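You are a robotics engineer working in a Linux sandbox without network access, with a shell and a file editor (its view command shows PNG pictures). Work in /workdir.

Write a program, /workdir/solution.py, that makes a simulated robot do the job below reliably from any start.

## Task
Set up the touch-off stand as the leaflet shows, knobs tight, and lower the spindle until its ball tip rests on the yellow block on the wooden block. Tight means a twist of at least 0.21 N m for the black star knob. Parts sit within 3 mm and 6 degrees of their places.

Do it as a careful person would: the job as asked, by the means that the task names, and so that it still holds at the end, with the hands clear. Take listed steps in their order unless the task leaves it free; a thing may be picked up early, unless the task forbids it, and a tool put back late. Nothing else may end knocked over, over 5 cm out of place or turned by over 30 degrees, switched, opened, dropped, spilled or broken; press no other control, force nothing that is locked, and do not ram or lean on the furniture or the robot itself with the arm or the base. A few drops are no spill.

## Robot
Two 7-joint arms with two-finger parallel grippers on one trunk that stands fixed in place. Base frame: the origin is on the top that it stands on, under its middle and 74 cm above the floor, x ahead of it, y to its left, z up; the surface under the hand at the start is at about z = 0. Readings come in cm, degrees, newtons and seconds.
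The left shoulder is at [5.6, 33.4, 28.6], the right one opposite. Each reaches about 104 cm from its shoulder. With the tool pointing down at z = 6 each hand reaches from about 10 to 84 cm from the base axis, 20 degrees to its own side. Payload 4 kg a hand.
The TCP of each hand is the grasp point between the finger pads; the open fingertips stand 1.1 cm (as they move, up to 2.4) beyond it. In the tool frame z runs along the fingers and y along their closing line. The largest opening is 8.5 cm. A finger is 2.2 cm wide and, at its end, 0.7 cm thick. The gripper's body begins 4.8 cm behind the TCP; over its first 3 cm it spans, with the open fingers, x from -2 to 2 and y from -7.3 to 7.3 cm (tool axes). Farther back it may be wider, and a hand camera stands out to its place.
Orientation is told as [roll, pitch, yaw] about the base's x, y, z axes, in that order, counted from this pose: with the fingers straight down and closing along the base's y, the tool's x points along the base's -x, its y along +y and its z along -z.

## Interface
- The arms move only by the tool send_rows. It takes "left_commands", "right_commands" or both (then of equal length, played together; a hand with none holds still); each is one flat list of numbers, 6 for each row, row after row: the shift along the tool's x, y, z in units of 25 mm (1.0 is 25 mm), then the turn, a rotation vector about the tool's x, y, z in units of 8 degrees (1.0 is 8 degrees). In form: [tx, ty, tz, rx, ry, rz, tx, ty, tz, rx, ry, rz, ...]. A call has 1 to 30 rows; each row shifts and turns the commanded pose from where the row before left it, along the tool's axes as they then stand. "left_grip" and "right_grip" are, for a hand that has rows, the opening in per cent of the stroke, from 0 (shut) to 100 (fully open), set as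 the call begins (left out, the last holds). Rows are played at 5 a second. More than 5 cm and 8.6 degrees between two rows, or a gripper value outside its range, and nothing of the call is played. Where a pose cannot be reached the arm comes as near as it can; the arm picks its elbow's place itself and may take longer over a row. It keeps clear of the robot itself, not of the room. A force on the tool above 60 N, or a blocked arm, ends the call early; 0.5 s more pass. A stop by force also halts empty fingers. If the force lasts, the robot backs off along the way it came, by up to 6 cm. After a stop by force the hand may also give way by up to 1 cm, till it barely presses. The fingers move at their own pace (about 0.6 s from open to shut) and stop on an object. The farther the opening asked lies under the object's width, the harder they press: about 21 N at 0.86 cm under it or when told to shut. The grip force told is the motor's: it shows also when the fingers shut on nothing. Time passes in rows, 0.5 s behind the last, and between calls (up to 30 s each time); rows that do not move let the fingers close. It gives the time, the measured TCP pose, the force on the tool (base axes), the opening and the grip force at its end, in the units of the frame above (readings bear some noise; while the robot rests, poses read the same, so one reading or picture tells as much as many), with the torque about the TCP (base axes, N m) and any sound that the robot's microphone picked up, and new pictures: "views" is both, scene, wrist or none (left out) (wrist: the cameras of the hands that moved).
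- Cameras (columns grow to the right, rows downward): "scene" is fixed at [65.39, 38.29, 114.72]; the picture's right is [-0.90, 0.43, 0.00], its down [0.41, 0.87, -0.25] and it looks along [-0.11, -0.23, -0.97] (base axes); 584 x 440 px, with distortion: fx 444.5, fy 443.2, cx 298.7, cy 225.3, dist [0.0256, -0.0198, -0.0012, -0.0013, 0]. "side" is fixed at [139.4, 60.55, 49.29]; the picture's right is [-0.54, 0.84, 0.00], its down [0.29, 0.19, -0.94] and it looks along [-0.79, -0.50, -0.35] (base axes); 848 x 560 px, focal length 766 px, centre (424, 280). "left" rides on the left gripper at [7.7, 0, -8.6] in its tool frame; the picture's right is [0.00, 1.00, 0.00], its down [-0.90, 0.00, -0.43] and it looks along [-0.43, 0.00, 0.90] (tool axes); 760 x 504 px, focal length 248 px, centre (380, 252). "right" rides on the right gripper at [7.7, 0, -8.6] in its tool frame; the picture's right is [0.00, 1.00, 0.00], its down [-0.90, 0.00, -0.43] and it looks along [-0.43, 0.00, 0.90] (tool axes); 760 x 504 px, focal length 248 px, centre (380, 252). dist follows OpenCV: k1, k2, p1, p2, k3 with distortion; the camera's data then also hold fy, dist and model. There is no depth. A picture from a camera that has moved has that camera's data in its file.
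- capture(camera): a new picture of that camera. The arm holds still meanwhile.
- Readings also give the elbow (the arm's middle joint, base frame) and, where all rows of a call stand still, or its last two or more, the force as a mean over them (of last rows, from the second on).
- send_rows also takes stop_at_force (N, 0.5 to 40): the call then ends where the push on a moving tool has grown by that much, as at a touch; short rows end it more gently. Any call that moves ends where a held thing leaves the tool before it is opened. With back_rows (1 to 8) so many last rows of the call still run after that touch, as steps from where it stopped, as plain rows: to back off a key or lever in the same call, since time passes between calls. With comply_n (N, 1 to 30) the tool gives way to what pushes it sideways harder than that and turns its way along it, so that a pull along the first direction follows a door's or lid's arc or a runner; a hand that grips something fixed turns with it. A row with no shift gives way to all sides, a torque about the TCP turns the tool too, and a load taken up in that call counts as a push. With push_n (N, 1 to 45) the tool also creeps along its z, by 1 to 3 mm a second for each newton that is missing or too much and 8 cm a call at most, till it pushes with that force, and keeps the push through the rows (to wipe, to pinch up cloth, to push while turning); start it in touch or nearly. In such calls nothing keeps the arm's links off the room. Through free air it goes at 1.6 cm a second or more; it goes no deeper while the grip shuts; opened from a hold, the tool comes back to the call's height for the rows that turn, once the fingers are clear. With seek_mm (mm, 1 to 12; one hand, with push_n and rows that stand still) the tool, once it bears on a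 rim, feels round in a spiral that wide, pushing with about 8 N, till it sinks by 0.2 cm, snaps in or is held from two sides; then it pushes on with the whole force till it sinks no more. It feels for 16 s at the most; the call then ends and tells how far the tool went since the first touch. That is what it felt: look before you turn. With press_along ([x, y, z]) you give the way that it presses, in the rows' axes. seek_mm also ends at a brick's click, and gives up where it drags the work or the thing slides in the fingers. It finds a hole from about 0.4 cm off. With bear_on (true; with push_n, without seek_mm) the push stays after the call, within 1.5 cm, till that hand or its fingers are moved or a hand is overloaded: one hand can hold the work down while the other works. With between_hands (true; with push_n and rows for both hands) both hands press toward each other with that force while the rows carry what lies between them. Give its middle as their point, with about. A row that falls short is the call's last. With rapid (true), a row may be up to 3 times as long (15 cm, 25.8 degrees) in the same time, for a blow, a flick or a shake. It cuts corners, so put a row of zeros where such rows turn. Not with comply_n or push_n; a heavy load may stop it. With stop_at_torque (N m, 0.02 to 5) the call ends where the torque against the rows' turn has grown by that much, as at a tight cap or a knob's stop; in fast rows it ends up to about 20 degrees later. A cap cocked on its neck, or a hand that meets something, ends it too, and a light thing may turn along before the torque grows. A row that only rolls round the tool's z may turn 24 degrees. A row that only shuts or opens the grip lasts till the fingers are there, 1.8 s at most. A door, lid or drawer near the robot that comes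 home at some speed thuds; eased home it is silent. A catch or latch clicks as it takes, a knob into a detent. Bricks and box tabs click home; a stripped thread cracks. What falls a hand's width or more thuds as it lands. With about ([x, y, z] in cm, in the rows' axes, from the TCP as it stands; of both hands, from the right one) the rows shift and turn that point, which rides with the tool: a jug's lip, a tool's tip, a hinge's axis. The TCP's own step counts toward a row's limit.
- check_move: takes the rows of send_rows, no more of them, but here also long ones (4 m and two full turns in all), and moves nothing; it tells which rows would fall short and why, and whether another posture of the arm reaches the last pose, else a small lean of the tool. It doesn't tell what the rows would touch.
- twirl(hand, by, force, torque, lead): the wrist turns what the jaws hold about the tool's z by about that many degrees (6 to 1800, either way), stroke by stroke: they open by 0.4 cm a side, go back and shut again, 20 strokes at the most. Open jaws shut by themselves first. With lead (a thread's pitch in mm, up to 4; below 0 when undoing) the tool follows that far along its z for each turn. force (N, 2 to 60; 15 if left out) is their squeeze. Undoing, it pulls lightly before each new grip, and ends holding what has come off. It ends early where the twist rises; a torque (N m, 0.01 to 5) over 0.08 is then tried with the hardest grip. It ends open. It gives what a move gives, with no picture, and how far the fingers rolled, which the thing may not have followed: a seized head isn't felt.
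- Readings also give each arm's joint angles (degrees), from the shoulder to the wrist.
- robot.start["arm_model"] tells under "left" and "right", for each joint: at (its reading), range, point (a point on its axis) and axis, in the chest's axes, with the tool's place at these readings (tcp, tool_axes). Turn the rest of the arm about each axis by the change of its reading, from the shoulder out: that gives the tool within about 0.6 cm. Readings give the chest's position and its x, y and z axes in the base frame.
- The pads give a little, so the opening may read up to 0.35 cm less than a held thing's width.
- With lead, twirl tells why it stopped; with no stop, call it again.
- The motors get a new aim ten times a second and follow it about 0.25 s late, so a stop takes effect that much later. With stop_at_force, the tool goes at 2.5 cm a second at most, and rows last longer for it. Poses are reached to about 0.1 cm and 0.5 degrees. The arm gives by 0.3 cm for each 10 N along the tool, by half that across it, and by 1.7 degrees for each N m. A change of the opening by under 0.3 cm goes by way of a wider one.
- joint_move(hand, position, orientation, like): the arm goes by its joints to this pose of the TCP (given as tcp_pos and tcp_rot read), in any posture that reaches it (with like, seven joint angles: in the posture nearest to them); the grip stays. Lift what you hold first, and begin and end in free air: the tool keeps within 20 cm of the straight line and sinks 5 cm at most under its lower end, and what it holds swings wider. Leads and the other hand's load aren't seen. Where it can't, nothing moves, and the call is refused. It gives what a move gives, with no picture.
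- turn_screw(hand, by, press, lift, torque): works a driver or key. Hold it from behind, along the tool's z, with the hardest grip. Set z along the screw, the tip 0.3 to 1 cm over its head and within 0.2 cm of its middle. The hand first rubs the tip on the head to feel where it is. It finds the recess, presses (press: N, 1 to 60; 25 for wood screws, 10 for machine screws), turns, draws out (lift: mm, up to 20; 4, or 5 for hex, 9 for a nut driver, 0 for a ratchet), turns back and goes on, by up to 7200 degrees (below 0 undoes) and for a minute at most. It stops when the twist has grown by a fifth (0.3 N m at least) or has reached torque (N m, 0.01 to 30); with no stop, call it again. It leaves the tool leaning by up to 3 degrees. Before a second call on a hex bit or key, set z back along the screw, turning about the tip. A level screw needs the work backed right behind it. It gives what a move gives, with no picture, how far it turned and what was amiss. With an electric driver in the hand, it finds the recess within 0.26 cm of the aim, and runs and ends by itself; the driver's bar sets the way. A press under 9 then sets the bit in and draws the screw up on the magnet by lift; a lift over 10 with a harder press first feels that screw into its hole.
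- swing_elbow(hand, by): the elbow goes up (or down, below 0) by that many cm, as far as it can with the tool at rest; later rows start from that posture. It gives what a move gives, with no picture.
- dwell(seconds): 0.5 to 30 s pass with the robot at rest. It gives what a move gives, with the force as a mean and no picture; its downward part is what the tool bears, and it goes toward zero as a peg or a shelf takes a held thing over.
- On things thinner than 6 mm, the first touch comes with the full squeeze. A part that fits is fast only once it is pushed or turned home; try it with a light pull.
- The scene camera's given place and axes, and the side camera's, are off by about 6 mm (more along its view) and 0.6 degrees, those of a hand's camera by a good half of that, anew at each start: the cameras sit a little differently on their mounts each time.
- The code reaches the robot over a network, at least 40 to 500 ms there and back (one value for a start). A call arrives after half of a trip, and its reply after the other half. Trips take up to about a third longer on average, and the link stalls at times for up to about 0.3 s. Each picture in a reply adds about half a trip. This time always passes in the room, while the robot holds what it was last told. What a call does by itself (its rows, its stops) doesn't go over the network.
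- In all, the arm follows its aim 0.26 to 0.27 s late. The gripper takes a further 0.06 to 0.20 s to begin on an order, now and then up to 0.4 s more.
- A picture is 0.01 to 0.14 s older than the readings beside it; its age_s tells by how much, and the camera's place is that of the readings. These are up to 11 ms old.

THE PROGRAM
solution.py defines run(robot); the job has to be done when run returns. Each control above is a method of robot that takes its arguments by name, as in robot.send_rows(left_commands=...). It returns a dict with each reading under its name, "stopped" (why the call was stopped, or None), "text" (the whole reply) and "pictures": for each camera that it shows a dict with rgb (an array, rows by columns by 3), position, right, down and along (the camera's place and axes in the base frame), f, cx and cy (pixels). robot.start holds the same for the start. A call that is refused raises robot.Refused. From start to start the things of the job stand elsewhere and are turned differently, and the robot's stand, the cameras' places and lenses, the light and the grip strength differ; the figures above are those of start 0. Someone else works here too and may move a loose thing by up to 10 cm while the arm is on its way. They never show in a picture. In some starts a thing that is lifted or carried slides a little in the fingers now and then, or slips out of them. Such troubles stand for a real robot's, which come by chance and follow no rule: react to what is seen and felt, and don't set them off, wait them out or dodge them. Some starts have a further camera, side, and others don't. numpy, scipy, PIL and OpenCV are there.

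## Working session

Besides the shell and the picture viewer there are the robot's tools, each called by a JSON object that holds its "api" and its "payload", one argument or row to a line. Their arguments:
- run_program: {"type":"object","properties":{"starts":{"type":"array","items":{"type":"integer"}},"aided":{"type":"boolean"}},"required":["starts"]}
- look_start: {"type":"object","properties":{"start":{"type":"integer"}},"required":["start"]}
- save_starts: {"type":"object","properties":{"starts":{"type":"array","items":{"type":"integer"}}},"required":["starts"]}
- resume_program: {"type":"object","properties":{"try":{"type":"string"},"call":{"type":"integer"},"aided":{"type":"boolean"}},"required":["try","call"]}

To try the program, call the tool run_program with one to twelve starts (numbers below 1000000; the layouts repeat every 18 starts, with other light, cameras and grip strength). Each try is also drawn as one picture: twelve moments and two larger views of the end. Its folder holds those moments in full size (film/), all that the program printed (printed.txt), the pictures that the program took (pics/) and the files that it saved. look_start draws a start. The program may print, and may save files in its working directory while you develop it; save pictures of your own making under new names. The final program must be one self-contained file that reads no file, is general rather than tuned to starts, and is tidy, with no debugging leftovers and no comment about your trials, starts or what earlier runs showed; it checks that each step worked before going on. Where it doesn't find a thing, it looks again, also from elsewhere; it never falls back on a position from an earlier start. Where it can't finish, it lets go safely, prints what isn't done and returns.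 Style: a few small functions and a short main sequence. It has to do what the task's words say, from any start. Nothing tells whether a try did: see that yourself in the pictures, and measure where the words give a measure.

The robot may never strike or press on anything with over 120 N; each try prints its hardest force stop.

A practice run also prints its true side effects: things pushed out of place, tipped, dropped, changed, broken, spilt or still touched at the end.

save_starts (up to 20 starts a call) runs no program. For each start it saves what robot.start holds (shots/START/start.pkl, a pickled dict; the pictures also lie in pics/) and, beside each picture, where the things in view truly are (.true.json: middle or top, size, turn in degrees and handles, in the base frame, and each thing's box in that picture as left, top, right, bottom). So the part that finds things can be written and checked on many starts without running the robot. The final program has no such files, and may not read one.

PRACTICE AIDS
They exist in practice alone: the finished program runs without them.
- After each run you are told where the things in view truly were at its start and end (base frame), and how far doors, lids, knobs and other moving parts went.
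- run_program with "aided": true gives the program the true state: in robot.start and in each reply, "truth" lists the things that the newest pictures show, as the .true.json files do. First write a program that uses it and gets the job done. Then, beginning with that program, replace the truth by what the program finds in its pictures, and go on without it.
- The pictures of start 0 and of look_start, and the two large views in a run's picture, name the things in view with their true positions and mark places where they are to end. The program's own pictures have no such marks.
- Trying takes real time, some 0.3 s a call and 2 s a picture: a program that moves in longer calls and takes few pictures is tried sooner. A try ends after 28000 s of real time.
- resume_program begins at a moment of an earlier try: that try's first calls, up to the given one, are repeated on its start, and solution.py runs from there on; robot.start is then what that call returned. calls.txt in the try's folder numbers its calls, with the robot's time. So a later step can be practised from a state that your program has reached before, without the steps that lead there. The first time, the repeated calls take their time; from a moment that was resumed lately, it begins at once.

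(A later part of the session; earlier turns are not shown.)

```bash
cd /workdir; cat src/a_geom.py src/b_models.py
```

```text
"""Set up the touch-off stand as its leaflet shows.

Every thing has a model that is matched to the pictures by colour and then by its edges. Grips and arm postures are
chosen against these models. Lengths are in cm and angles in degrees; a pose is a 4 x 4 matrix in the base frame.
"""
import itertools
import warnings
from contextlib import contextmanager, suppress
from dataclasses import dataclass, field, replace
from operator import itemgetter

import cv2
import numpy as np
from numpy.linalg import inv, norm
from scipy.sparse.csgraph import dijkstra
from scipy.spatial.transform import Rotation

BOTH = (-1, 1)
RANDOM = np.random.default_rng(0)


class Trouble(Exception):
    """A step did not go as planned."""


class Slip(Trouble):
    """A part left the fingers."""


class Refusal(Trouble):
    """The robot would not make a move."""


# ---------------------------------------------------------------- poses and shapes


def shift(x=0.0, y=0.0, z=0.0):
    """Translations; the arguments may be arrays."""
    offset = np.stack(np.broadcast_arrays(x, y, z), -1)
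    pose = np.tile(np.eye(4), offset.shape[:-1] + (1, 1))
    pose[..., :3, 3] = offset
    return pose


def turn(axis, angle):
    """Rotations about 'x', 'y' or 'z'; the angle may be an array."""
    angle = np.radians(angle)
    i, j = {"x": (1, 2), "y": (2, 0), "z": (0, 1)}[axis]
    pose = np.tile(np.eye(4), np.shape(angle) + (1, 1))
    pose[..., i, i] = pose[..., j, j] = np.cos(angle)
    pose[..., j, i], pose[..., i, j] = np.sin(angle), -np.sin(angle)
    return pose


def motion(step):
    """The poses of steps, each a shift and a rotation vector."""
    pose = shift(*step[..., :3].T)
    pose[..., :3, :3] = Rotation.from_rotvec(step[..., 3:], degrees=True).as_matrix()
    return pose


def step_of(pose):
    return np.concatenate([pose[..., :3, 3], Rotation.from_matrix(pose[..., :3, :3]).as_rotvec(degrees=True)], -1)


def halfway(first, second):
    return first @ motion(step_of(inv(first) @ second) / 2)


def apply(pose, points):
    return points @ np.swapaxes(pose[..., :3, :3], -1, -2) + pose[..., None, :3, 3]


def unit(v):
    return v / np.maximum(norm(v, axis=-1, keepdims=True), 1e-9)


def tilt(z):
    """How far a unit vector with this upward part leans from straight up."""
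    return np.degrees(np.arccos(np.clip(z, -1, 1)))


def grid(*ranges):
    return np.stack(np.meshgrid(*ranges, indexing="ij"), -1).reshape(-1, len(ranges)).astype(float)


def slab(colour, z0, z1, a, b=None, r=None, x=0.0, y=0.0):
    """An upright prism with half sizes a, b and corner radius r; with a alone, a cylinder."""
    return colour, (x, y, z0, z1, a, a if b is None else b, a if r is None else r)


def outline(a, b, r, spacing):
    """Evenly spaced points and outward normals round a rounded rectangle."""
    angle = np.radians(np.r_[np.arange(0.01, 360, 4.999), 360.01])
    normal = np.c_[np.cos(angle), np.sin(angle)]
    point = np.sign(normal) * [a - r, b - r] + r * normal
    run = np.r_[0, np.cumsum(norm(np.diff(point, axis=0), axis=1))]
    at = np.linspace(0, run[-1], max(8, int(run[-1] / spacing)), endpoint=False)
    point = np.c_[np.interp(at, run, point[:, 0]), np.interp(at, run, point[:, 1])]
    return point, unit(point - np.clip(point, [r - a, r - b], [a - r, b - r]))


class Shape:
    """A solid made of prisms, painted in their order. A 'hole' is cut out; an 'any' prism has no set colour or edges."""

    def __init__(self, *slabs):
        self.colours = np.array([colour for colour, _ in slabs])
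        self.prisms = np.array([sizes for _, sizes in slabs], np.float32)
        self.hollow, self.painted = self.colours == "hole", ~np.isin(self.colours, ("hole", "any"))
        x, y, z0, z1, a, b, _ = self.prisms[~self.hollow].T
        self.low, self.high = np.min([x - a, y - b, z0], 1), np.max([x + a, y + b, z1], 1)
        self.middle, self.radius = (self.low + self.high) / 2, norm(self.high - self.low) / 2
        self.spacing = 0.1 + self.radius / 60
        ends = [np.vstack([self.rim(prism, z) for z in prism[2:4]]) for prism in self.prisms]
        self.hulls = [rims[:, :3] for rims, hollow in zip(ends, self.hollow) if not hollow]
        self.points = np.vstack(self.hulls)
        self.rims = np.vstack([rims[self.visible(rims, colour)] for rims, colour in zip(ends, self.colours)])

    def visible(self, rims, colour):
        """Which rim points make an edge: those on the surface that have no prism of their colour beside them."""
        beside = self.distances(rims[:, :3] + 0.03 * np.cross(rims[:, 3:], [0, 0, 1]))[:, self.colours == colour]
        return (abs(self.distance(rims[:, :3])) < 0.006) & (beside.min(1) > 0.002) & (colour != "any")

    def distances(self, points):
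        """Signed distance of points from each prism."""
        x, y, z0, z1, a, b, r = self.prisms.T
        px, py, pz = np.moveaxis(points.astype(np.float32), -1, 0)[..., None]
        dx, dy, dz = abs(px - x) - (a - r), abs(py - y) - (b - r), np.maximum(z0 - pz, pz - z1)
        side = np.sqrt(np.maximum(dx, 0) ** 2 + np.maximum(dy, 0) ** 2) + np.minimum(np.maximum(dx, dy), 0) - r
        return np.sqrt(np.maximum(side, 0) ** 2 + np.maximum(dz, 0) ** 2) + np.minimum(np.maximum(side, dz), 0)

    def distance(self, points):
        each = self.distances(points)
        return np.maximum(each[..., ~self.hollow].min(-1), -each[..., self.hollow].min(-1, initial=1e3))

    def boxes(self, points, margin):
        """Whether points lie within a margin of the shape's box."""
        return (abs(points - self.middle) < self.high - self.middle + margin).all(-1)

    def rim(self, prism, z):
        """Points and tangents round a prism's end, or round a hole's mouth."""
        x, y, _, _, a, b, r = prism
        z = np.clip(z, self.low[2], self.high[2])
        point, normal = outline(a, b, r, self.spacing)
        return np.c_[point + [x, y], np.full(len(point), z), -normal[:, 1], normal[:, 0], np.zeros(len(point))]

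    def edges(self, eye):
        """Points and tangents of the rims and side contours that can be seen from the eye."""
        rows = [self.rims]
        for (x, y, z0, z1, a, b, r), side in itertools.product(self.prisms[self.painted], BOTH):
            corner = np.zeros(2)
            for _ in range(2):
                ray = eye[:2] - [x, y] - corner
                angle = np.arctan2(ray[1], ray[0]) + side * np.arccos(min(1, r / norm(ray)))
                normal = np.array([np.cos(angle), np.sin(angle)])
                corner = np.sign(normal) * [a - r, b - r]
            heights = np.arange(z0 + self.spacing / 2, z1, self.spacing)
            rows.append(np.reshape([(*(corner + r * normal + [x, y]), z, 0, 0, 1) for z in heights], (-1, 6)))
        rows = np.vstack(rows)
        sight = rows[:, None, :3] + unit(eye - rows[:, None, :3]) * np.geomspace(0.1, self.radius, 16)[:, None]
        return rows[self.distance(sight).min(1) > -0.012]

    def cast(self, eyes, count):
        """Rays from each eye at and around the shape: a point on each, and its colour ('around' for a near miss)."""
        pad = 0.5 + self.radius / 12
        spread = np.arange(count)[:, None] * [0.8192, 0.6710, 0.5497] % 1
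        aims = self.low - pad + spread * (self.high - self.low + 2 * pad)
        rays = unit(aims - eyes[:, None])
        points = aims - rays * (((aims - self.middle) * rays).sum(-1, keepdims=True) + self.radius)
        nearest = np.inf
        for _ in range(20):
            gap = np.clip(self.distance(points), 0, self.radius)
            points, nearest = points + rays * gap[..., None], np.minimum(nearest, gap)
        touched = (self.distances(points) < 0.06) & ~self.hollow
        colours = self.colours[len(self.colours) - 1 - touched[..., ::-1].argmax(-1)]
        hit = nearest < 0.05
        return np.where(hit[..., None], points, aims), np.where(hit, colours, np.where(nearest > 0.07, "around", "any"))

    def balls(self):
        """Balls (x, y, z, radius, margin) that fill the shape's box."""
        cells = np.ceil((self.high - self.low) / 1.8)
        size = (self.high - self.low) / cells
        centres = self.low + size * (grid(*map(np.arange, cells)) + 0.5)
        return np.c_[centres, np.tile([norm(size) / 2.5, 0], (len(centres), 1))]

    def moved(self, pose, axes, steps):
        """The pose after steps along and about the axes of another pose, laid through the shape's middle."""
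        pivot = axes.copy()
        pivot[:3, 3] = apply(pose, self.middle[None])[0]
        return pivot @ motion(steps) @ inv(pivot) @ pose


# ---------------------------------------------------------------- the things of the job

PLATE_TOP, PIN_X, POST_X, POST_TOP = 1.4, 4.7, 8.8, 11.75
STAND = Shape(
    slab("plate", 0, PLATE_TOP, 13.5, 6, 0.2),
    slab("yellow", PLATE_TOP - 0.02, PLATE_TOP + 0.003, 6.05, 0.7, 0.02, y=-4.95),
    *[slab("white", PLATE_TOP - 0.02, PLATE_TOP, 0.43, x=12.3 * i, y=4.8 * j) for i in BOTH for j in BOTH],
    *[slab("any", PLATE_TOP, PLATE_TOP + 1.3, 0.42, x=PIN_X * i) for i in BOTH],
    *[slab("cream", PLATE_TOP, POST_TOP, 1.2, x=POST_X * i) for i in BOTH],
    *[slab("steel", POST_TOP, POST_TOP + 1.2, 0.59, x=POST_X * i) for i in BOTH],
    *[slab("steel", POST_TOP, POST_TOP + 2.55, 0.35, x=POST_X * i) for i in BOTH])
HOLDER = Shape(slab("white", 0, 0.6, 4.15, 3, 0.3), slab("white", 0.6, 8, 2.65), slab("hole", 1, 10, 1.95))
LEAFLET = Shape(slab("any", -7, -0.1, 21, 14.85, 0.02), slab("white", -0.1, 0, 21, 14.85, 0.02))
WOOD = Shape(slab("wood", 0, 3.6, 6, 2.7, 0.2), slab("steel", 3.6, 4.1, 5.98, 2.68, 0.2),
             slab("wood", 3.5, 3.6, 3.08, 2.08, 0.05), slab("hole", 3.6, 6, 3.08, 2.08, 0.05),
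             *[slab("hole", -2, 6, 0.48, x=PIN_X * i) for i in BOTH])
YELLOW = Shape(slab("yellow", 0, 1.73, 3, 2, 0.6), slab("any", 1.7, 2.39, 2.6, 1.6, 0.45),
               slab("yellow", 2.38, 2.39, 2.6, 1.6, 0.45), slab("yellow", 2.39, 2.394, 2.15, 1.2, 0.5),
               slab("yellow", 2.394, 2.398, 1.92, 0.97, 0.3))
BRIDGE = Shape(slab("blue", 0, 1.6, 10.28, 2.68, 0.2), slab("hole", -2, 4, 2.2),
               *[slab("hole", -2, 4, 0.66, x=POST_X * i) for i in BOTH])
BUSHING = Shape(slab("yellow", 0, 2.2, 2.13), slab("yellow", 2.2, 3.1, 2.52), slab("hole", -2, 5, 1.88),
                slab("hole", 2.95, 5, 2.04))
KNOB = Shape(slab("brass", 0, 1.3, 0.9), slab("black", 1.3, 2.3, 1.36), slab("hole", -1, 0.4, 0.42),
             *[slab("black", 1.3, 2.3, 0.44, x=x, y=y) for x, y in 1.16 * turn("z", range(0, 360, 60))[:, :2, 0]])
SPINDLE = Shape(slab("red", 0.05, 0.58, 0.3), slab("any", 0.5, 2.2, 0.1), slab("black", 2.2, 3.25, 0.81),
                slab("any", 3.25, 4.2, 1.25), slab("steel", 4.2, 11.17, 1.8), slab("red", 9.8, 10.58, 1.82),
                slab("black", 11.17, 12.72, 1.81))


POLE = [(Shape(slab("any", 0, 5, 5.6), slab("any", 5, 12, 4), slab("any", 7.3, 10.2, 8.7, 2.7, 1, x=-1.5)), shift()),
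        (Shape(slab("any", 0, 80, 2.6)), shift(z=10) @ turn("y", -10.5))]
UPRIGHT, ON_END, ON_SIDE, INVERTED = turn("y", 0), turn("y", 90), turn("x", 90), turn("y", 180)


def resting(shape, *turns):
    """Poses of the shape, turned in these ways, that lie on the plane z = 0 with its middle over the origin."""
    return np.array([shift(*-apply(way, shape.middle[None])[0, :2], -apply(way, shape.points)[:, 2].min()) @ way
                     for way in turns])


@dataclass(eq=False)
class Thing:
    name: str
    shape: Shape
    colours: str  # the colours to look for
    rests: np.ndarray  # the ways it can lie; each needs no fewer turnings than the one before
    holds: list = ()  # where to grip it: a frame with y along the closing line, the width there, and a cost
    symmetry: int = 2  # so many turns about its z look alike
    seat: np.ndarray = None  # its place on the stand
    entry: float = 0  # how far over its seat it may first touch
    fall: float = 0  # how far over its seat it is let go
    play: float = 0.25  # and by how much more it may be
    lean: float = 40  # how far from straight down the hand may lean there
    pose: np.ndarray = None  # None while it is not known where it is
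    seated: bool = False
    fumbles: int = 0  # how often in a row a hand has gone for it without getting hold of it
    jams: int = 0  # how often it has not come home in the present grip
    searches: int = 0  # how often the whole table was searched for it in vain
    last: np.ndarray = None  # where it was when it was lost
    missed: list = field(default_factory=list)  # places where it seemed to be and was not

    def middle(self, pose=None):
        return apply(self.pose if pose is None else pose, self.shape.middle[None])[..., 0, :]

    def covers(self, point):
        """Whether a point lies in the thing or hard by it."""
        return self.pose is not None and self.shape.boxes(apply(inv(self.pose), point[None]), 1.1)[0]

    def lose(self):
        self.last, self.pose = self.middle(), None

    def dismiss(self):
        """Lose the thing, and be wary of seeing it at this place again."""
        self.missed.append(self.middle())
        self.lose()

    def doubt(self, pose):
        """How much less a sighting counts if it is an unusual one, or one that has misled before."""
        at, tumbled = self.middle(pose), pose[2, :3] @ self.rests[0, 2, :3] < 0.7
        misled = 0.15 * sum(norm(at - spot) < 3 for spot in self.missed)
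        if self.last is None:
            return misled + 0.1 * tumbled
        return misled + 0.03 * tumbled + 0.07 * (at[2] > POST_TOP) + np.clip(norm((at - self.last)[:2]) / 300 - 0.06, 0, 0.12)

    def alike(self):
        return turn("z", np.arange(self.symmetry) * 360 / self.symmetry)

    def nearest(self, pose, wanted):
        """Of the poses that look like this one, the nearest to the wanted one."""
        return min(pose @ self.alike(), key=lambda each: norm((each - wanted)[:3, :3]))


def parts_in_order():
    """The loose parts in the leaflet's order."""
    def knob(name, x):
        return Thing(name, KNOB, "black brass", resting(KNOB, UPRIGHT, *turn("y", [65, 90]) @ turn("z", 30), INVERTED),
                     [(shift(z=1.85), 3.1, 0), (shift(z=0.4), 1.8, 4), (shift(z=1.8) @ turn("x", 35), 3.3, 20)], 24,
                     shift(x, 0, 13.4), entry=1, fall=0.75, play=0.5, lean=1)

    return [
        Thing("wooden block", WOOD, "wood", resting(WOOD, UPRIGHT, ON_END, ON_SIDE, INVERTED),
              [(shift(z=2.9), 5.4, 0), (shift(1.8, 0, 2.9), 5.4, 0.3), (shift(z=2.05) @ ON_SIDE, 4.1, 4)], 2,
              shift(z=PLATE_TOP), entry=1.3),
        Thing("yellow block", YELLOW, "yellow", resting(YELLOW, UPRIGHT, ON_SIDE, ON_END, INVERTED),
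              [(shift(z=1.35), 4, 0), (shift(z=1.35) @ turn("z", 90), 6, 0)], 2, shift(z=5), entry=0.5,
              play=0.33),
        Thing("bridge", BRIDGE, "blue", resting(BRIDGE, UPRIGHT),
              [(shift(z=0.95), 5.36, 0), (shift(2, 0, 0.95), 5.36, 0.6)], 2, shift(z=11.8), entry=2.6),
        knob("first knob", -POST_X), knob("second knob", POST_X),
        Thing("bushing", BUSHING, "yellow", resting(BUSHING, UPRIGHT, turn("y", 80), INVERTED),
              [(shift(z=2.65), 5.05, 0), (shift(z=0.8), 4.26, 4)], 24, shift(z=11.2), entry=2.2, fall=0.7, play=0.7),
        Thing("spindle", SPINDLE, "red", resting(SPINDLE, ON_END, INVERTED),
              [(shift(z=9.2), 3.6, 0), (shift(z=10.6), 3.6, 1), (shift(z=6.4), 3.6, 4)], 24,
              shift(z=7.4), entry=7, lean=100)]
```

```bash
cd /workdir; cat src/f_plan.py src/g_move.py
```

```text
# ---------------------------------------------------------------- planning

HOVER = 8  # how far over its work the hand stops to look
PADS = ((0, 1.2, 0), (0, 0.85, 0.15), (0, 0.5, 0.5), (-0.6, 0.5, 1.5), (0.6, 0.5, 1.5))  # contact across, up a pad; cost


@dataclass
class Targets:
    """Poses that a part may be set down in, each with a cost."""
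    part: Thing
    poses: np.ndarray
    costs: np.ndarray
    lean: float = 70
    rise: float = HOVER


def slant(up, lean):
    """The cost of a tool's attitude, from the upward parts of its axes."""
    angle = tilt(-up[..., 2])
    return np.where(angle <= lean, (angle / 35) ** 2 + (up[..., 1] / 0.25) ** 2, np.inf)


def crowding(gaps):
    """The cost of the gaps that balls leave on their way (steps, cases, balls)."""
    gaps = gaps.min(0)
    return np.where(gaps.min(1) > 0, 0.05 * np.exp(-gaps.clip(0) / 0.7).sum(1), np.inf)


def assess(room, arm, poses, balls, solids, rise):
    """For tool poses that are approached from straight above: their costs, and the postures at the height of rise."""
    column = shift(z=np.linspace(0, rise, int(rise / 2) + 1))[:, None] @ poses
    joints = arm.postures(column[[0, -1]])
    costs = np.where(np.isnan(joints).any((0, 3)), np.inf, abs(SWIVELS) / 40)
    live = np.isfinite(costs).any(1)
    costs[live] += crowding(room.clearance(carried(column[:, live], balls), solids))[:, None]
    live = np.isfinite(costs)
    low, high = joints[:, live]
    slack = np.c_[LIMITS - abs(low), low[:, 3] - 14, abs(low[:, 5])]
    gaps, behind = room.clearance(arm.links(joints[:, live]), solids), (12 - arm.chain(high)[1][:, 0, 3]).clip(0)
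    costs[live] += (10 * crowding(gaps) + np.exp(-slack / 8).sum(1) + abs(high - arm.joints).max(1) / 200 + behind / 3
                    + (high[:, 4] / 80) ** 2 + 9 * sum(abs(high - bad)[:, :6].max(1) < 20 for bad in arm.shunned))
    return costs.min(1), joints[1, np.arange(len(poses)), costs.argmin(1)]


def cheapest(room, arm, targets, grips, costs, balls):
    """Try pairs of a target and a grip, the likeliest first. Returns cost, target's and grip's index and posture."""
    guess = targets.costs[:, None] + costs + slant(np.einsum("ti,gij->tgj", targets.poses[:, 2], grips)[..., :3], targets.lean)
    order, stride = np.argsort(guess, None)[:np.isfinite(guess).sum()], 1.0
    solids = room.obstacles(arm, targets.part)
    while len(order):
        t, g = np.unravel_index(order[:int(400 * stride):int(stride)], guess.shape)
        extra, joints = assess(room, arm, targets.poses[t] @ grips[g], balls, solids, targets.rise)
        best = (guess[t, g] + extra).argmin()
        if np.isfinite(extra[best]):
            return guess[t[best], g[best]] + extra[best], t[best], g[best], joints[best]
        order, stride = order[int(400 * stride):], stride * 1.4
    return np.inf, None, None, None


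def seat(room, arm, part, spare=0):
    poses = room.stand.pose @ shift(z=part.fall) @ part.seat @ part.alike()
    return Targets(part, poses, np.zeros(len(poses)), part.lean + spare, max(HOVER, POST_TOP + 6.5 - part.seat[2, 3]))


def grips_at(part, frame, width):
    """Tool poses in the part's frame from which the pads can shut on one of its holds, and their costs."""
    flip, angle, pad = grid((0, 180), np.arange(0, 360, 7.5), range(len(PADS))).T
    across, depth, costs = np.array(PADS)[pad.astype(int)].T
    grips = frame @ turn("z", flip) @ turn("y", angle) @ shift(across, 0, depth - fingertip(width))
    pads = grid(np.linspace(-1.1, 1.1, 9), np.multiply(BOTH, width / 2 + 0.3), fingertip(width) - np.arange(0, 3.7, 0.25))
    shuts = part.shape.distance(apply(grips, pads)).min(1) > 0.12
    return grips[shuts], costs[shuts]


def can_seat(room, arm, part):
    frame, width, _ = part.holds[0]
    balls = hand_balls(width, width + 1)
    return cheapest(room, arm, seat(room, arm, part), *grips_at(part, frame, width), balls)[0] < np.inf


def spot_costs(room, arm, part, spots):
    """How ill spots on the table suit a part: it needs room there, and to be in easy reach of an arm that can seat it."""
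    seater = arm if can_seat(room, arm, part) else room.other(arm)
    now, later = (abs(norm((spots - each.shoulder)[:, :2], axis=1) - 52) for each in (arm, seater))
    beside, above = (room.space(spots + [0, 0, z], part) for z in (2, 16))
    edge = np.minimum(spots - room.table[0], room.table[1] - spots)[:, :2].min(1)
    return ((later / 14) ** 2 + (now - 20).clip(0) / 4 + (10 + part.shape.radius - beside).clip(0) / 3
            + (22 - above).clip(0) / 4 + ((22 - edge).clip(0) / 5) ** 2
            + 9 * sum(norm(spots - at, axis=1) < 6 for at in part.missed))


def free_places(room, arm, part):
    """Ways to lay a part on one of a few clear spots, as handily turned as may be."""
    spots = grid(*[np.arange(low + 9, high - 9, 3) for low, high in room.table.T[:2]], [0])
    spots = spots[room.space(spots + [0, 0, 1], part) > part.shape.radius + 3]
    costs, chosen = spot_costs(room, arm, part, spots) + norm(spots - part.middle(), axis=1) / 40, []
    for index in np.argsort(costs)[:150]:
        if len(chosen) < 6 and all(norm(spots[index] - spots[k]) > 9 for k in chosen):
            chosen.append(index)
    at, yaw, rest, alike = grid(chosen, range(0, 360, 30), range(len(part.rests)), range(part.symmetry)).astype(int).T
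    poses = shift(*spots[at].T) @ turn("z", yaw) @ part.rests[rest] @ part.alike()[alike]
    return Targets(part, poses, costs[at] + 12 * rest)


def choose_grip(room, part, aim, spare):
    """The best way to take a part so that it can go to one of the targets of aim: arm, grip and posture, or None."""
    best, aims = (np.inf, None), [(arm, aim(room, arm, part)) for arm in room.arms]
    for (frame, width, base), (arm, targets) in itertools.product(part.holds, aims):
        if base >= best[0]:
            break
        grip, (grips, costs) = Grip(None, width, min(STROKE, width + spare)), grips_at(part, frame, width)
        poses = part.pose @ part.alike()[:, None] @ grips
        picks, joints = slant(poses[..., 2, :3], 70), np.zeros(poses.shape[:2] + (7,))
        usable = tilt(-targets.poses[:, 2] @ grips[:, :, 2].T).min(0, initial=180) <= targets.lean
        picks[(picks > 8) | ~usable] = np.inf
        live = np.isfinite(picks)
        extra, joints[live] = assess(room, arm, poses[live], grip.balls(), room.obstacles(arm), HOVER)
        shut = carried(poses[None, live], hand_balls(width, width))
        picks[live] += extra + crowding(room.clearance(shut, room.obstacles(arm, part))) / 4
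        costs = costs + picks.min(0) + base + 9 * (not arm.calibrated)
        cost, _, g, _ = cheapest(room, arm, targets, grips, costs, grip.balls())
        if cost < best[0]:
            best = cost, (arm, replace(grip, pose=grips[g]), joints[picks[:, g].argmin(), g])
    return best[1]


def passable(arm, gap_of, start, end):
    """Whether the arm can swing straight from one posture to another."""
    joints = np.linspace(start, end, int(abs(end - start).max() / 1.5) + 3)
    path, gaps = arm.chain(joints)[2][:, :3, 3], gap_of(joints)
    run = np.r_[0, np.cumsum(norm(np.diff(path[:, :2], axis=0), axis=1))] / 4
    along = unit(path[-1] - path[0])
    aside = path - path[0] - ((path - path[0]) @ along).clip(0, norm(path[-1] - path[0]))[:, None] * along
    return ((gaps > np.minimum(np.minimum(gaps[0] + run, gaps[-1] + run[-1] - run), 2) - 0.3).all()
            and norm(aside, axis=1).max() < 18 and path[:, 2].min() > min(path[0, 2], path[-1, 2]) - 4)


def route(room, arm, goal, barred):
    """Postures that lead the arm and its load to the goal, well clear of all things and by no barred swing."""
    balls, other = hand_balls(arm.opening, arm.opening), room.other(arm)
    if arm.part:
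        balls = np.vstack([balls, carried(inv(arm.grip.pose), arm.part.shape.balls())])
    solids = room.solids(arm.part) + arm.solids(arm.joints)[:1] + other.solids(other.joints)

    def gap_of(joints):
        every = np.concatenate([carried(arm.chain(joints)[2], balls), arm.links(joints) - [0, 0, 0, 0, 1]], 1)
        return np.minimum(room.clearance(every, solids).min(1), every[:, :len(balls), 2].min(1) - 5)

    ends = np.array([arm.joints, goal])
    tools, steps = arm.chain(ends)[2], shift(z=np.array([5, 10, 16, 24]))[:, None]
    withdrawn = arm.postures(np.array([steps @ tools, tools @ inv(steps)])).reshape(-1, 7)
    between = ends[0] + RANDOM.random((300, 1)) * (ends[1] - ends[0]) - RANDOM.random((300, 1)) * [0, 35, 0, 0, 0, 0, 0]
    nodes = np.vstack([withdrawn, *ends + RANDOM.normal(0, 9, (30, 2, 7)),
                       between + RANDOM.normal(0, 22, (300, 7)) * RANDOM.random((300, 1))])
    nodes = nodes[(abs(nodes) < LIMITS).all(1) & (nodes[:, 3] > 14)]
    nodes = np.vstack([ends, nodes[gap_of(nodes) > 2][:180]])
    change = abs(nodes[:, None] - nodes)
    times, cleared = change.max(2) + change.sum(2) / 10 + 30, set()
    for start, end in barred:
        times[np.ix_(abs(nodes - start).max(1) < 5, abs(nodes - end).max(1) < 5)] = np.inf
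    for _ in range(500):
        came_from, way = dijkstra(times, indices=0, return_predecessors=True)[1], [1]
        while way[0] > 0:
            way.insert(0, came_from[way[0]])
        if way[0] < 0:
            break
        for hop in set(itertools.pairwise(way)) - cleared:
            if not passable(arm, gap_of, *nodes[list(hop)]):
                times[hop] = np.inf
                break
            cleared.add(hop)
        else:
            return nodes[way[1:]]
    return []


# ---------------------------------------------------------------- moving about and looking


def swing_arm(room, arm, goal):
    """Take an arm to a posture, by another way if the robot refuses one."""
    barred = []
    while len(barred) < 3 and len(way := route(room, arm, goal, barred)):
        try:
            for posture in way:
                arm.swing_to(posture)
            return
        except Refusal:
            barred.append((arm.joints, posture))
    arm.shunned.append(goal)
    raise Trouble(f"the {arm.side} arm finds no way")


def park(room, arm):
    if norm((arm.pose - arm.chain(arm.parked())[2])[:3, 3]) > 5:
        swing_arm(room, arm, arm.parked())


def travel(room, arm, goal):
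    park(room, room.other(arm))
    swing_arm(room, arm, goal)


@contextmanager
def dip(arm, opening):
    """However the work under the hand ends, the hand comes straight back up, open unless a part comes up with it."""
    def rise():
        return not arm.slide(shift(z=height - arm.pose[2, 3]) @ arm.pose, stop_at_force=15)

    height = arm.pose[2, 3]
    try:
        yield
    finally:
        if not (arm.part and rise()):
            arm.part = None
            arm.fingers(opening)
            rise()


def descend(arm, goal, stages, force):
    """Go down to a pose by stages (height over it, cm a row). Returns whether the hand met something."""
    return any(arm.slide(shift(z=height) @ goal, pace, stop_at_force=force) for height, pace in stages)


def look(room, arms, point, height, yaws=range(0, 360, 30)):
    """A view of a point from about that far above it, by whichever of the arms gets there best."""
    x, y, yaw = grid((0, -7, 7), (0, -7, 7), yaws).T
    targets = Targets(None, shift(*point) @ shift(x, y) @ turn("z", yaw), np.hypot(x, y) / 7 + RANDOM.random(len(x)), rise=0)
    angle, farther = grid(range(120, 241, 15), (0, 10)).T
    tools = turn("y", angle) @ shift(z=-height - farther)
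    costs = room.hidden((targets.poses[:, None] @ tools @ arms[0].mount)[..., :3, 3], point) + farther / 2
    plans = [(*cheapest(room, arm, targets, tools, costs, hand_balls(STROKE, STROKE)), arm) for arm in arms]
    cost, _, _, joints, arm = min(plans, key=itemgetter(0))
    if cost == np.inf:
        raise Trouble("a place is out of sight")
    travel(room, arm, joints)
    arm.fingers(STROKE)
    return room.view(arm.side)


def inspect(room, part):
    """Look at a part closely; it counts as lost if that cannot be done."""
    try:
        view = look(room, room.arms, part.middle(), 14)
    except Trouble:
        part.dismiss()
        raise
    study(room, part, view)


def fit_mount(stand, views):
    """The stand's pose and a change of the camera's mount that suit the views; the first and last face each other."""
    first, last = (Pattern(STAND, view, view.clear).settle(stand, FLAT * 2)[1] for view in (views[0], views[-1]))
    stand = halfway(first, last)
    given, change = views[0].pose, inv(views[0].pose) @ stand @ inv(first) @ views[0].pose
    for reach in (0.8, 0.4):
        for view in views:
            view.pose = view.pose @ change
        stand, change, share = fit(STAND, stand, views, FLAT * 2, mount_slack=[0.3] * 3 + [0.5] * 3, reach=reach)
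    if share < 0.65:
        raise Trouble("the pictures do not show the stand clearly")
    return stand, inv(given) @ views[0].pose @ change


def calibrate(room, arm):
    """Measure the stand and the mount of a hand's camera together, from three looks. Returns these views."""
    x, y, _ = room.stand.pose[:3, 3] - arm.shoulder
    yaws = np.degrees(np.arctan2(y, x)) + 180 - np.copysign(90, arm.joints[6]) * np.array([1, 0, -1])
    points = apply(room.stand.pose, grid((-9, 0, 9), [0], [0]))
    views = [look(room, [arm], point, 22, (yaw - 10, yaw, yaw + 10)) for point, yaw in zip(points, yaws)]
    stand, change = fit_mount(room.stand.pose, views)
    room.stand.pose = halfway(stand, room.stand.pose) if room.other(arm).calibrated else stand
    arm.mount, arm.calibrated = arm.mount @ change, True
    return views


def find_stand(room, pictures):
    """Find stand, leaflet and table in new pictures, or in the given ones. Returns the views."""
    views = [room.view(camera, pictures.get(camera)) for camera in room.cameras]
    find(room, [room.stand], views)
    if room.stand.pose is not None:
        patterns = [Pattern(STAND, view, view.clear) for view in views]
        room.stand.pose = max(room.stand.pose @ room.stand.alike(),
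                              key=lambda pose: sum(pattern.settle(pose, FLAT * 2)[0] for pattern in patterns))
        find_leaflet(room, views)
    if room.leaflet.pose is None:
        for arm in room.arms:
            arm.slide(shift(z=7) @ arm.pose, stop_at_force=8)
        raise Trouble("the stand and its leaflet are not in sight")
    measure_table(room, views)
    return views


def search(room, part):
    """Look for a part from more and more places, first around where it was lost."""
    spots = grid(*[np.linspace(low + 12, high - 12, int((high - low) / 28) + 1) for low, high in room.table.T[:2]], [0])
    first = room.stand.middle() if part.last is None else part.last
    views = [room.view(camera) for camera in room.cameras]
    find(room, room.parts, views, SURE)
    for spot in [first, *sorted(spots, key=lambda spot: norm(spot - first))]:
        if part.pose is None:
            with suppress(Trouble):
                views.append(look(room, room.arms, spot * [1, 1, 0], 24))
                find(room, room.parts, views[::-1] if spot is first else views[-1:])
    if part.pose is None:
        for other in room.loose():
            other.lose()
        find(room, room.parts, views, FAINT)
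        part.searches += 1
        raise Trouble(f"the {part.name} is hard to find")
```

```bash
cd /workdir; cat src/c_view.py src/d_arm.py
```

```text
# ---------------------------------------------------------------- seeing

# The ranges of hue, saturation and log brightness (against the table's) in which each colour lies.
COLOURS = {"table": [(-175, -125, 0.115, 0.32, -1.1, 3)], "blue": [(110, 165, 0.25, 3, -3, 3)],
           "yellow": [(-100, -63, 0.36, 3, -3, 3)], "wood": [(-54, -25, 0.3, 0.9, -3, 3)],
           "red": [(-18, 8, 0.45, 3, -3, 3)], "plate": [(-22, 10, 0.11, 0.33, -3, 3)],
           "cream": [(-88, -58, 0.16, 0.29, -0.5, 3)], "steel": [(-180, 180, 0, 0.09, -3, 3)],
           "white": [(-180, 180, 0, 0.13, 0, 3)], "brass": [(-100, -63, 0.36, 3, -3, 3), (-180, 180, 0, 0.4, 0.45, 3)],
           "black": [(-180, 180, 0, 0.1, -4, -0.1), (-180, 180, 0, 0.3, -4, -1.5)]}
GREY = np.array([0.17, 0.1, 0], np.float32)  # a neutral tone against the table's green


def camera_pose(picture):
    return np.vstack([np.transpose([picture[key] for key in ("right", "down", "along", "position")]), [0, 0, 0, 1]])


class View:
    """A picture with its camera's pose. Pixels that show the robot's balls (rows of x, y, z, radius) are left out."""

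    def __init__(self, picture, pose, balls):
        self.pose = pose
        self.focal = np.array([picture["f"], picture.get("fy", picture["f"])])
        self.centre = np.array([picture["cx"], picture["cy"]]) - 0.5
        rgb = np.ascontiguousarray(picture["rgb"][..., :3], np.uint8)
        if "dist" in picture:
            lens = np.vstack([np.c_[np.diag(self.focal), self.centre], [0, 0, 1]])
            rgb = cv2.undistort(rgb, lens, np.array(picture["dist"], float))
        self.rgb = cv2.GaussianBlur(rgb.astype(np.float32), (0, 0), 0.6)
        self.clear = cv2.copyMakeBorder(np.ones_like(rgb[4:-4, 4:-4, 0]), 4, 4, 4, 4, cv2.BORDER_CONSTANT)
        ring = outline(1, 1, 1, 0.5)[0]
        for *centre, radius in balls:
            ray = unit(centre - self.pose[:3, 3])
            across = unit(np.cross(ray, self.pose[:3, 0] + 0.01))
            self.cover(self.clear, centre + (radius * 1.1 + 0.1) * ring @ [across, np.cross(ray, across)])
        self.likeness = self.sort_colours()

    def sort_colours(self):
        """For each colour, how much each pixel is like it. The greenest large part of the table is the standard."""
        red, green, blue = np.moveaxis(np.log(self.rgb + 4), 2, 0)
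        tone = np.dstack([red - green, blue - green, green])
        at = self.pixels(grid(range(6, 90, 2), range(-42, 42, 2), [0]))
        sample = tone[at][self.clear[at] > 0]
        if len(sample) < 60:
            sample = np.array([[-0.14, -0.15, 4.75]], np.float32)
        greenness = sample[:, :2].sum(1)
        tone -= np.median(sample[abs(greenness - np.quantile(greenness, 0.25, method="lower")) < 0.07], 0) + GREY
        u, v, light = np.moveaxis(tone, 2, 0)
        hue, strength = np.degrees(np.arctan2(v, u)), np.hypot(u, v)
        return {colour: np.max([1 - abs(hue - hue.clip(h0, h1)) * strength / 3.5 - abs(light - light.clip(l0, l1)) / 0.35
                                - abs(strength - strength.clip(s0, s1)) / (0.05 + s0 / 4)
                                for h0, h1, s0, s1, l0, l1 in ranges], 0, initial=0) for colour, ranges in COLOURS.items()}

    def cover(self, mask, points):
        """Blank the outline of these points in a mask."""
        points = points[apply(inv(self.pose), points)[:, 2] > 1]
        if len(points) > 2:
            cv2.fillConvexPoly(mask, cv2.convexHull(self.project(points).round().astype(np.int32)), 0)

    def project(self, points, mount=np.eye(4)):
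        seen = apply(inv(self.pose @ mount), points)
        at = seen[..., :2] / np.maximum(seen[..., 2:], 0.5) * self.focal + self.centre
        return np.where(seen[..., 2:] > 0.5, at, -99)

    def pixels(self, points):
        """Row and column of each point; those outside the picture fall on its blanked border."""
        at = np.clip(self.project(points) + 0.5, 0, np.array(self.clear.shape[::-1]) - 1).astype(int)
        return at[..., 1], at[..., 0]

    def match(self, shape, pose, mount, reach):
        """Edge points of the shape, the nearest strong edge within reach (cm) across each, and that direction."""
        edges = shape.edges((inv(pose) @ self.pose @ mount)[:3, 3])
        at = self.project(apply(pose, edges[:, :3]), mount)
        across = unit(self.project(apply(pose, edges[:, :3] + 0.02 * edges[:, 3:]), mount) - at)[:, ::-1] * [1, -1]
        reach = max(1.6, reach * self.focal[0] / norm(pose[:3, 3] - self.pose[:3, 3]))
        steps = np.arange(-reach - 1, reach + 1.01, 1 / 3)
        line = (at[:, None] + across[:, None] * steps[:, None]).astype(np.float32)
        shown = cv2.remap(self.clear, line, None, cv2.INTER_NEAREST).all(1)
        colours = cv2.remap(self.rgb, line, None, cv2.INTER_CUBIC)
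        slope = norm(colours[:, 4:] - colours[:, :-4], axis=2)
        before, here, after = slope[:, :-2], slope[:, 1:-1], slope[:, 2:]
        merit = here * (here > before) * (here >= after) * (here > 5) * np.exp(-(steps[3:-3] / reach) ** 2)
        offset = steps[3:-3] + (before - after) / np.minimum(6 * (before - 2 * here + after), -1e-6)
        offset = offset[np.arange(len(at)), merit.argmax(1)]
        good = shown & (merit.max(1) > 0)
        return edges[good, :3], (at + across * offset[:, None])[good], across[good], reach, shown.sum()


class Pattern:
    """Scores poses of a shape, from -1 to 1, by the colours that a view shows on and around it."""

    def __init__(self, shape, view, mask, ignored=None):
        self.shape, self.view, self.mask = shape, view, mask
        self.least = 0.35 if shape is LEAFLET else 0.75  # the share that has to show for a full score
        colours, like = sorted(set(shape.colours) & set(COLOURS) - {ignored}), view.likeness
        self.labels = np.array(colours + ["around"])
        ground = np.max([like[colour] for colour in ("table", "plate", "blue") if colour not in colours], 0)
        around = ground - np.max([like[colour] for colour in colours], 0)
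        self.evidence = np.array([like[colour] - ground for colour in colours] + [around]) * mask

    def scores(self, poses, count=240):
        """Scores for rows of poses; each row is taken to show the side that its first pose shows."""
        points, colours = self.shape.cast((inv(poses[:, 0]) @ self.view.pose)[:, :3, 3], count)
        member = colours[..., None] == self.labels
        weight = (member / np.sqrt(member.sum(1, keepdims=True) + 8)).sum(2)
        weight = np.stack([weight * ~member[..., -1], weight * member[..., -1]], -1)
        weight /= weight.sum(1, keepdims=True) + 1e-9
        at = self.view.pixels(apply(poses, points[:, None]))
        seen, shown = self.evidence[(member.argmax(2)[:, None], *at)] @ weight, self.mask[at] @ weight
        return seen / np.maximum(shown, self.least) @ [0.6, 0.4]

    def settle(self, pose, slack, axes=np.eye(4)):
        """The score and the best pose within about slack along and about the axes."""
        for scale in (1, 0.5, 0.25, 0.12):
            steps = np.vstack([np.zeros(6), RANDOM.normal(size=(300, 6)) * slack * scale])
            scores = self.scores(self.shape.moved(pose, axes, steps)[None], 600)[0]
            pose = self.shape.moved(pose, axes, steps[np.argsort(-scores)[:5]].mean(0))
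        return scores.max(), pose

    def spots(self, colours, low, high, count):
        """The places that show most of the colours with bare ground around, on the level from corner low to high."""
        def blurred(labels, scale):
            values = self.evidence[np.isin(self.labels, labels)].max(0, initial=0)[self.view.pixels(spots)]
            width = scale * float(np.sort(self.shape.high - self.shape.low)[1])
            return cv2.GaussianBlur(values.reshape(len(xs), len(ys)), (0, 0), width, borderType=cv2.BORDER_CONSTANT)

        xs, ys = (np.arange(low[k], high[k], 0.5) for k in (0, 1))
        spots = grid(xs, ys, [low[2]])
        shown = (blurred(colours.split(), 0.67) * (blurred("around", 1.7) + 0.05)).ravel()
        for _ in range(count):
            if shown.max() > 0.015:
                yield spots[shown.argmax(), :2]
                shown[norm(spots - spots[shown.argmax()], axis=1) < self.shape.radius + 1] = 0

    def search(self, rests, spots, level):
        """Scores and poses of the ways to lie on a level that suit each of the spots best."""
        rests = np.vstack([rests, turn("z", 180) @ rests[abs(rests[:, 2, 2]) < 0.99]])
        ways = (turn("z", range(0, 180, 15))[:, None] @ rests).reshape(-1, 4, 4)
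        reach = self.shape.radius / 2
        offsets = np.vstack([[0, 0], grid(*[np.linspace(-reach, reach, 8)] * 2)])
        for spot in spots:
            poses = shift(*(spot + offsets).T, level) @ ways[:, None]
            scores = self.scores(poses).reshape(-1, len(rests), len(offsets))
            for k in np.flatnonzero(scores.max((0, 2)) > max(0.2, scores.max() - 0.15)):
                yaw, at = np.unravel_index(scores[:, k].argmax(), scores[:, k].shape)
                yield self.settle(poses[yaw * len(rests) + k, at], np.array([reach / 4] * 2 + [0, 0, 0, 7]))


def fit(shape, pose, views, slack, axes=np.eye(4), mount_slack=(0,) * 6, reach=0.3):
    """Fit a pose, and perhaps the camera's mount, to the edges in the views.

    slack says how far the shape may shift along and turn about the axes. Returns the pose, the change of the mount
    and the share of the edges that were met."""
    slack, x = np.r_[slack, mount_slack], np.zeros(12)
    free = np.flatnonzero(slack)

    def placed(x):
        return shape.moved(pose, axes, x[:6] * slack[:6]), motion(x[6:] * slack[6:])

    def misses(x):
        body, mount = placed(x)
        return np.concatenate([((view.project(apply(body, points), mount) - at) * across).sum(1)
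                               for view, (points, at, across, _, _) in zip(views, matches)])

    for reach in np.geomspace(reach, 0.08, 7):
        matches = [view.match(shape, *placed(x), reach) for view in views]
        width = np.concatenate([np.full(len(match[0]), match[3] / 3) for match in matches])
        for _ in range(3):
            miss = misses(x)
            rate = np.transpose([(misses(x + 1e-4 * np.eye(12)[k]) - miss) / 1e-4 for k in free])
            weight = 0.05 / (width ** 2 + miss ** 2)
            x[free] -= np.linalg.solve(rate.T * weight @ rate + np.eye(len(free)), rate.T @ (weight * miss) + x[free])
    return *placed(x), (abs(misses(x)) < 0.8).sum() / (sum(match[4] for match in matches) + 10)


# ---------------------------------------------------------------- the arms

UPPER_ARM, FOREARM, HAND = 42.08, 31.44, 30.95
LIMITS = np.array([168, 120, 168, 142, 168, 113, 168])
SWIVELS = np.array([0, -20, 20, -45, 45])
DOWN = turn("y", 180)  # the tool with its fingers straight down
STROKE = 8.5
LINK_BALLS = np.array([(0, 0, -back, 6, 1.5) for back in np.linspace(0, 28, 5)])
COLUMN = Shape(slab("any", -28.6, 0, 4.7))  # an arm's base; the robot keeps its hands farther off than that
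ARM_SHAPES = [Shape(slab("any", -28.6, 0, 6.2)), Shape(slab("any", -UPPER_ARM - 6, 6, 7)),
              Shape(slab("any", -FOREARM, 6, 7)), Shape(slab("any", -HAND, -16, 6.5), slab("any", -16, 2.5, 9))]


def fingertip(width):
    """How far the fingertips stand beyond the TCP at this opening."""
    return np.sqrt(5.75 ** 2 - (3.7 - (STROKE - width) / 2) ** 2) - 3.3


def hand_balls(width, opening):
    """Balls (x, y, z, radius, margin) that fill the hand, with its fingers anywhere from the opening to the width."""
    y, z = opening / 2, fingertip(width)
    half = [(x, y + 0.35, z - back, 0.35, 0.1) for x in (-0.8, 0, 0.8) for back in (0.3, 1.1)]
    half += [(x, y + 0.65, z - back, 0.65, 0.1) for x in (-0.5, 0.5) for back in (2, 3.1)]
    half += [(x, *at, 1.2, 0.3) for x in (-0.7, 0.7) for at in np.linspace((y + 1.7, z - 4.9), (5.5, -9.2), 4)]
    half += [(x, *at, 0.55, 0.05) for x in (-1.3, 0, 1.3)
             for at in np.linspace((width / 2 + 0.77, z - 4.45), (1.32, -7.75), 7)[:4]]
    half += [(0, 2, -6.8, 2, 0.3), (0, 2, -9, 2.1, 0.3), (5.5, 2.3, -14.5, 2.4, 0.6)]
    middle = [(0, 0, -6.8, 2, 0.3), (-3.7, 0, -9, 1.9, 0.4), (-3.7, 0, -11, 1.9, 0.4), (8.2, 0, -9.6, 1.8, 0.5),
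              (5.5, 0, -11.5, 1.6, 0.5), (0, 0, -12.5, 4.1, 0.5), (0, 0, -16, 4.1, 0.5), (0, 0, -20, 4.8, 1),
              (0, 0, -25, 5.5, 1), (0, 0, -HAND, 6, 1)]
    return np.vstack([half, np.multiply(half, [1, -1, 1, 1, 1]), middle])


def carried(poses, balls):
    """The balls as they lie at each of the poses."""
    centres = apply(poses, balls[:, :3])
    return np.concatenate([centres, np.broadcast_to(balls[:, 3:], centres.shape[:-1] + (2,))], -1)


def swing(pose):
    """The angles about z, y and z of a rotation; of the two answers, both, the second with a negative middle angle."""
    sign = np.reshape(BOTH[::-1], (2,) + (1,) * (pose.ndim - 2))
    return np.degrees(np.stack([np.arctan2(sign * pose[..., 1, 2], sign * pose[..., 0, 2]),
                                sign * np.arccos(np.clip(pose[..., 2, 2], -1, 1)),
                                np.arctan2(sign * pose[..., 2, 1], -sign * pose[..., 2, 0])], -1))


@dataclass
class Grip:
    pose: np.ndarray  # of the tool, in the part's frame
    width: float
    opening: float  # of the fingers as they come and go

    def balls(self, ease=0.0):
        """The hand's balls, with their margins eased by so much."""
        return hand_balls(self.width, self.opening) - [0, 0, 0, 0, ease]


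class Arm:
    """One arm: its model, its latest readings and the calls that move it."""

    def __init__(self, robot, side):
        self.robot, self.side, self.reply = robot, side, robot.start
        self.shoulder = np.array([6, 33 if side == "left" else -33, 28.57])
        self.signs = np.array([-1, 1, 1, 1, 1, 1, 1] if side == "left" else [1, 1, -1, 1, -1, 1, -1])
        self.mount = inv(self.pose) @ camera_pose(robot.start["pictures"][side])  # how the hand's camera sits
        self.calibrated = False
        self.shunned = []  # postures that it found no way to
        self.part = self.grip = None  # what it holds, and how

    def read(self, name):
        return np.array(self.reply[f"{self.side}_{name}"], float)

    @property
    def pose(self):
        roll, pitch, yaw = self.read("tcp_rot")
        return shift(*self.read("tcp_pos")) @ turn("z", yaw) @ turn("y", pitch) @ turn("x", roll) @ DOWN

    @property
    def joints(self):
        return self.read("joint angles") * self.signs

    @property
    def opening(self):
        return float(np.clip(self.read("grip_width"), 0, STROKE))

    def chain(self, joints):
        """The poses of elbow, wrist and tool for postures."""
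        a, b, c, d, e, f, g = np.moveaxis(joints, -1, 0)
        elbow = shift(*self.shoulder) @ turn("z", a) @ turn("y", b) @ turn("z", c) @ shift(z=UPPER_ARM)
        wrist = elbow @ turn("y", d) @ shift(z=FOREARM)
        return elbow, wrist, wrist @ turn("z", e) @ turn("y", f) @ turn("z", g + 180) @ shift(z=HAND)

    def links(self, joints):
        """The balls of upper arm and forearm for postures."""
        return np.concatenate([carried(end, LINK_BALLS) for end in self.chain(joints)[:2]], -2)

    def solids(self, joints):
        return list(zip(ARM_SHAPES, (shift(*self.shoulder), *self.chain(joints))))

    def parked(self):
        """A posture high up and close to the arm's base."""
        return np.array([-12 * np.sign(self.shoulder[1]), -10, 0, 55, 0, 108, np.clip(self.joints[6], -150, 150)])

    def postures(self, poses):
        """For each tool pose and each swivel of the elbow the joint angles, or NaN where out of reach."""
        wrist = (poses[..., :3, 3] - HAND * poses[..., :3, 2] - self.shoulder)[..., None, :]
        span = norm(wrist, axis=-1)
        bend = tilt((span ** 2 - UPPER_ARM ** 2 - FOREARM ** 2) / (2 * UPPER_ARM * FOREARM))
        lift = tilt((span ** 2 + UPPER_ARM ** 2 - FOREARM ** 2) / (2 * UPPER_ARM * span))
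        upper = (turn("z", np.degrees(np.arctan2(wrist[..., 1], wrist[..., 0]))) @ turn("y", tilt(wrist[..., 2] / span))
                 @ turn("z", SWIVELS) @ turn("y", -lift))
        first = swing(upper)
        last = swing(np.swapaxes(upper @ turn("y", bend), -1, -2) @ (poses @ turn("z", 180))[..., None, :, :])
        first, last = np.where(abs(first[0, ..., 2:]) < 90, *first), np.where(abs(last[0, ..., :1]) < 90, *last)
        joints = np.concatenate([first, np.broadcast_to(bend[..., None], first.shape[:-1] + (1,)), last], -1)
        return np.where((abs(joints) < LIMITS).all(-1, keepdims=True) & (bend[..., None] > 14), joints, np.nan)

    def balls(self):
        """The balls of the whole arm as it stands."""
        column = [(*self.shoulder[:2], z, 6, 0) for z in np.arange(3, 42, 5)]
        hand = carried(self.pose, hand_balls(self.opening, self.opening))
        return np.vstack([column, self.links(self.joints), hand])

    def hold(self, part, grip, pose):
        """Note that a part is held, at this pose as far as the pads leave it free to lie so."""
        slide = step_of(inv(pose @ grip.pose) @ self.pose) * [1, 0, 1, 0, 1, 0]
        self.part, self.grip = part, replace(grip, pose=grip.pose @ motion(slide))
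        part.pose = self.pose @ inv(self.grip.pose)

    def call(self, control, **arguments):
        """Use a control. Returns whether it was stopped."""
        try:
            self.reply = getattr(self.robot, control)(**arguments)
        except self.robot.Refused as refusal:
            raise Refusal(f"the {self.side} arm could not move: {refusal}") from refusal
        if self.part and ("left the tool" in (self.reply["stopped"] or "") or self.opening < 1):
            part, self.part = self.part, None
            part.lose()
            raise Slip(f"the {part.name} left the fingers")
        if self.part:
            self.part.pose = self.pose @ inv(self.grip.pose)
        return bool(self.reply["stopped"])

    def rows(self, rows, **options):
        flat = np.ravel(np.divide(rows, [2.5, 2.5, 2.5, 8, 8, 8])).tolist()
        return self.call("send_rows", **{f"{self.side}_commands": flat}, **options)

    def fingers(self, opening):
        self.rows(np.zeros((1, 6)), **{f"{self.side}_grip": min(100.0, float(opening) / STROKE * 100)})

    def slide(self, goal, pace=2.0, **options):
        """Go straight to a pose, by so many cm a row. Returns whether the hand was stopped on its way."""
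        step = step_of(inv(self.pose) @ goal)
        count = int(np.clip(max(norm(step[:3]) / pace, norm(step[3:]) / 4) + 1, 2, 30))
        poses = motion(np.linspace(0, 1, count + 1)[:, None] * step)
        if self.rows(step_of(inv(poses[:-1]) @ poses[1:]), **options):
            return True
        if norm(self.pose[:3, 3] - goal[:3, 3]) > 1:
            raise Trouble(f"the {self.side} arm fell short")
        return False

    def swing_to(self, joints):
        tool = self.chain(joints)[2]
        with warnings.catch_warnings(action="ignore"):
            angles = Rotation.from_matrix((tool @ DOWN)[:3, :3]).as_euler("xyz", degrees=True)
        if self.call("joint_move", hand=self.side, position=tool[:3, 3].tolist(), orientation=angles.tolist(),
                     like=(joints * self.signs).tolist()):
            raise Trouble(f"the {self.side} arm met something on its way")
```

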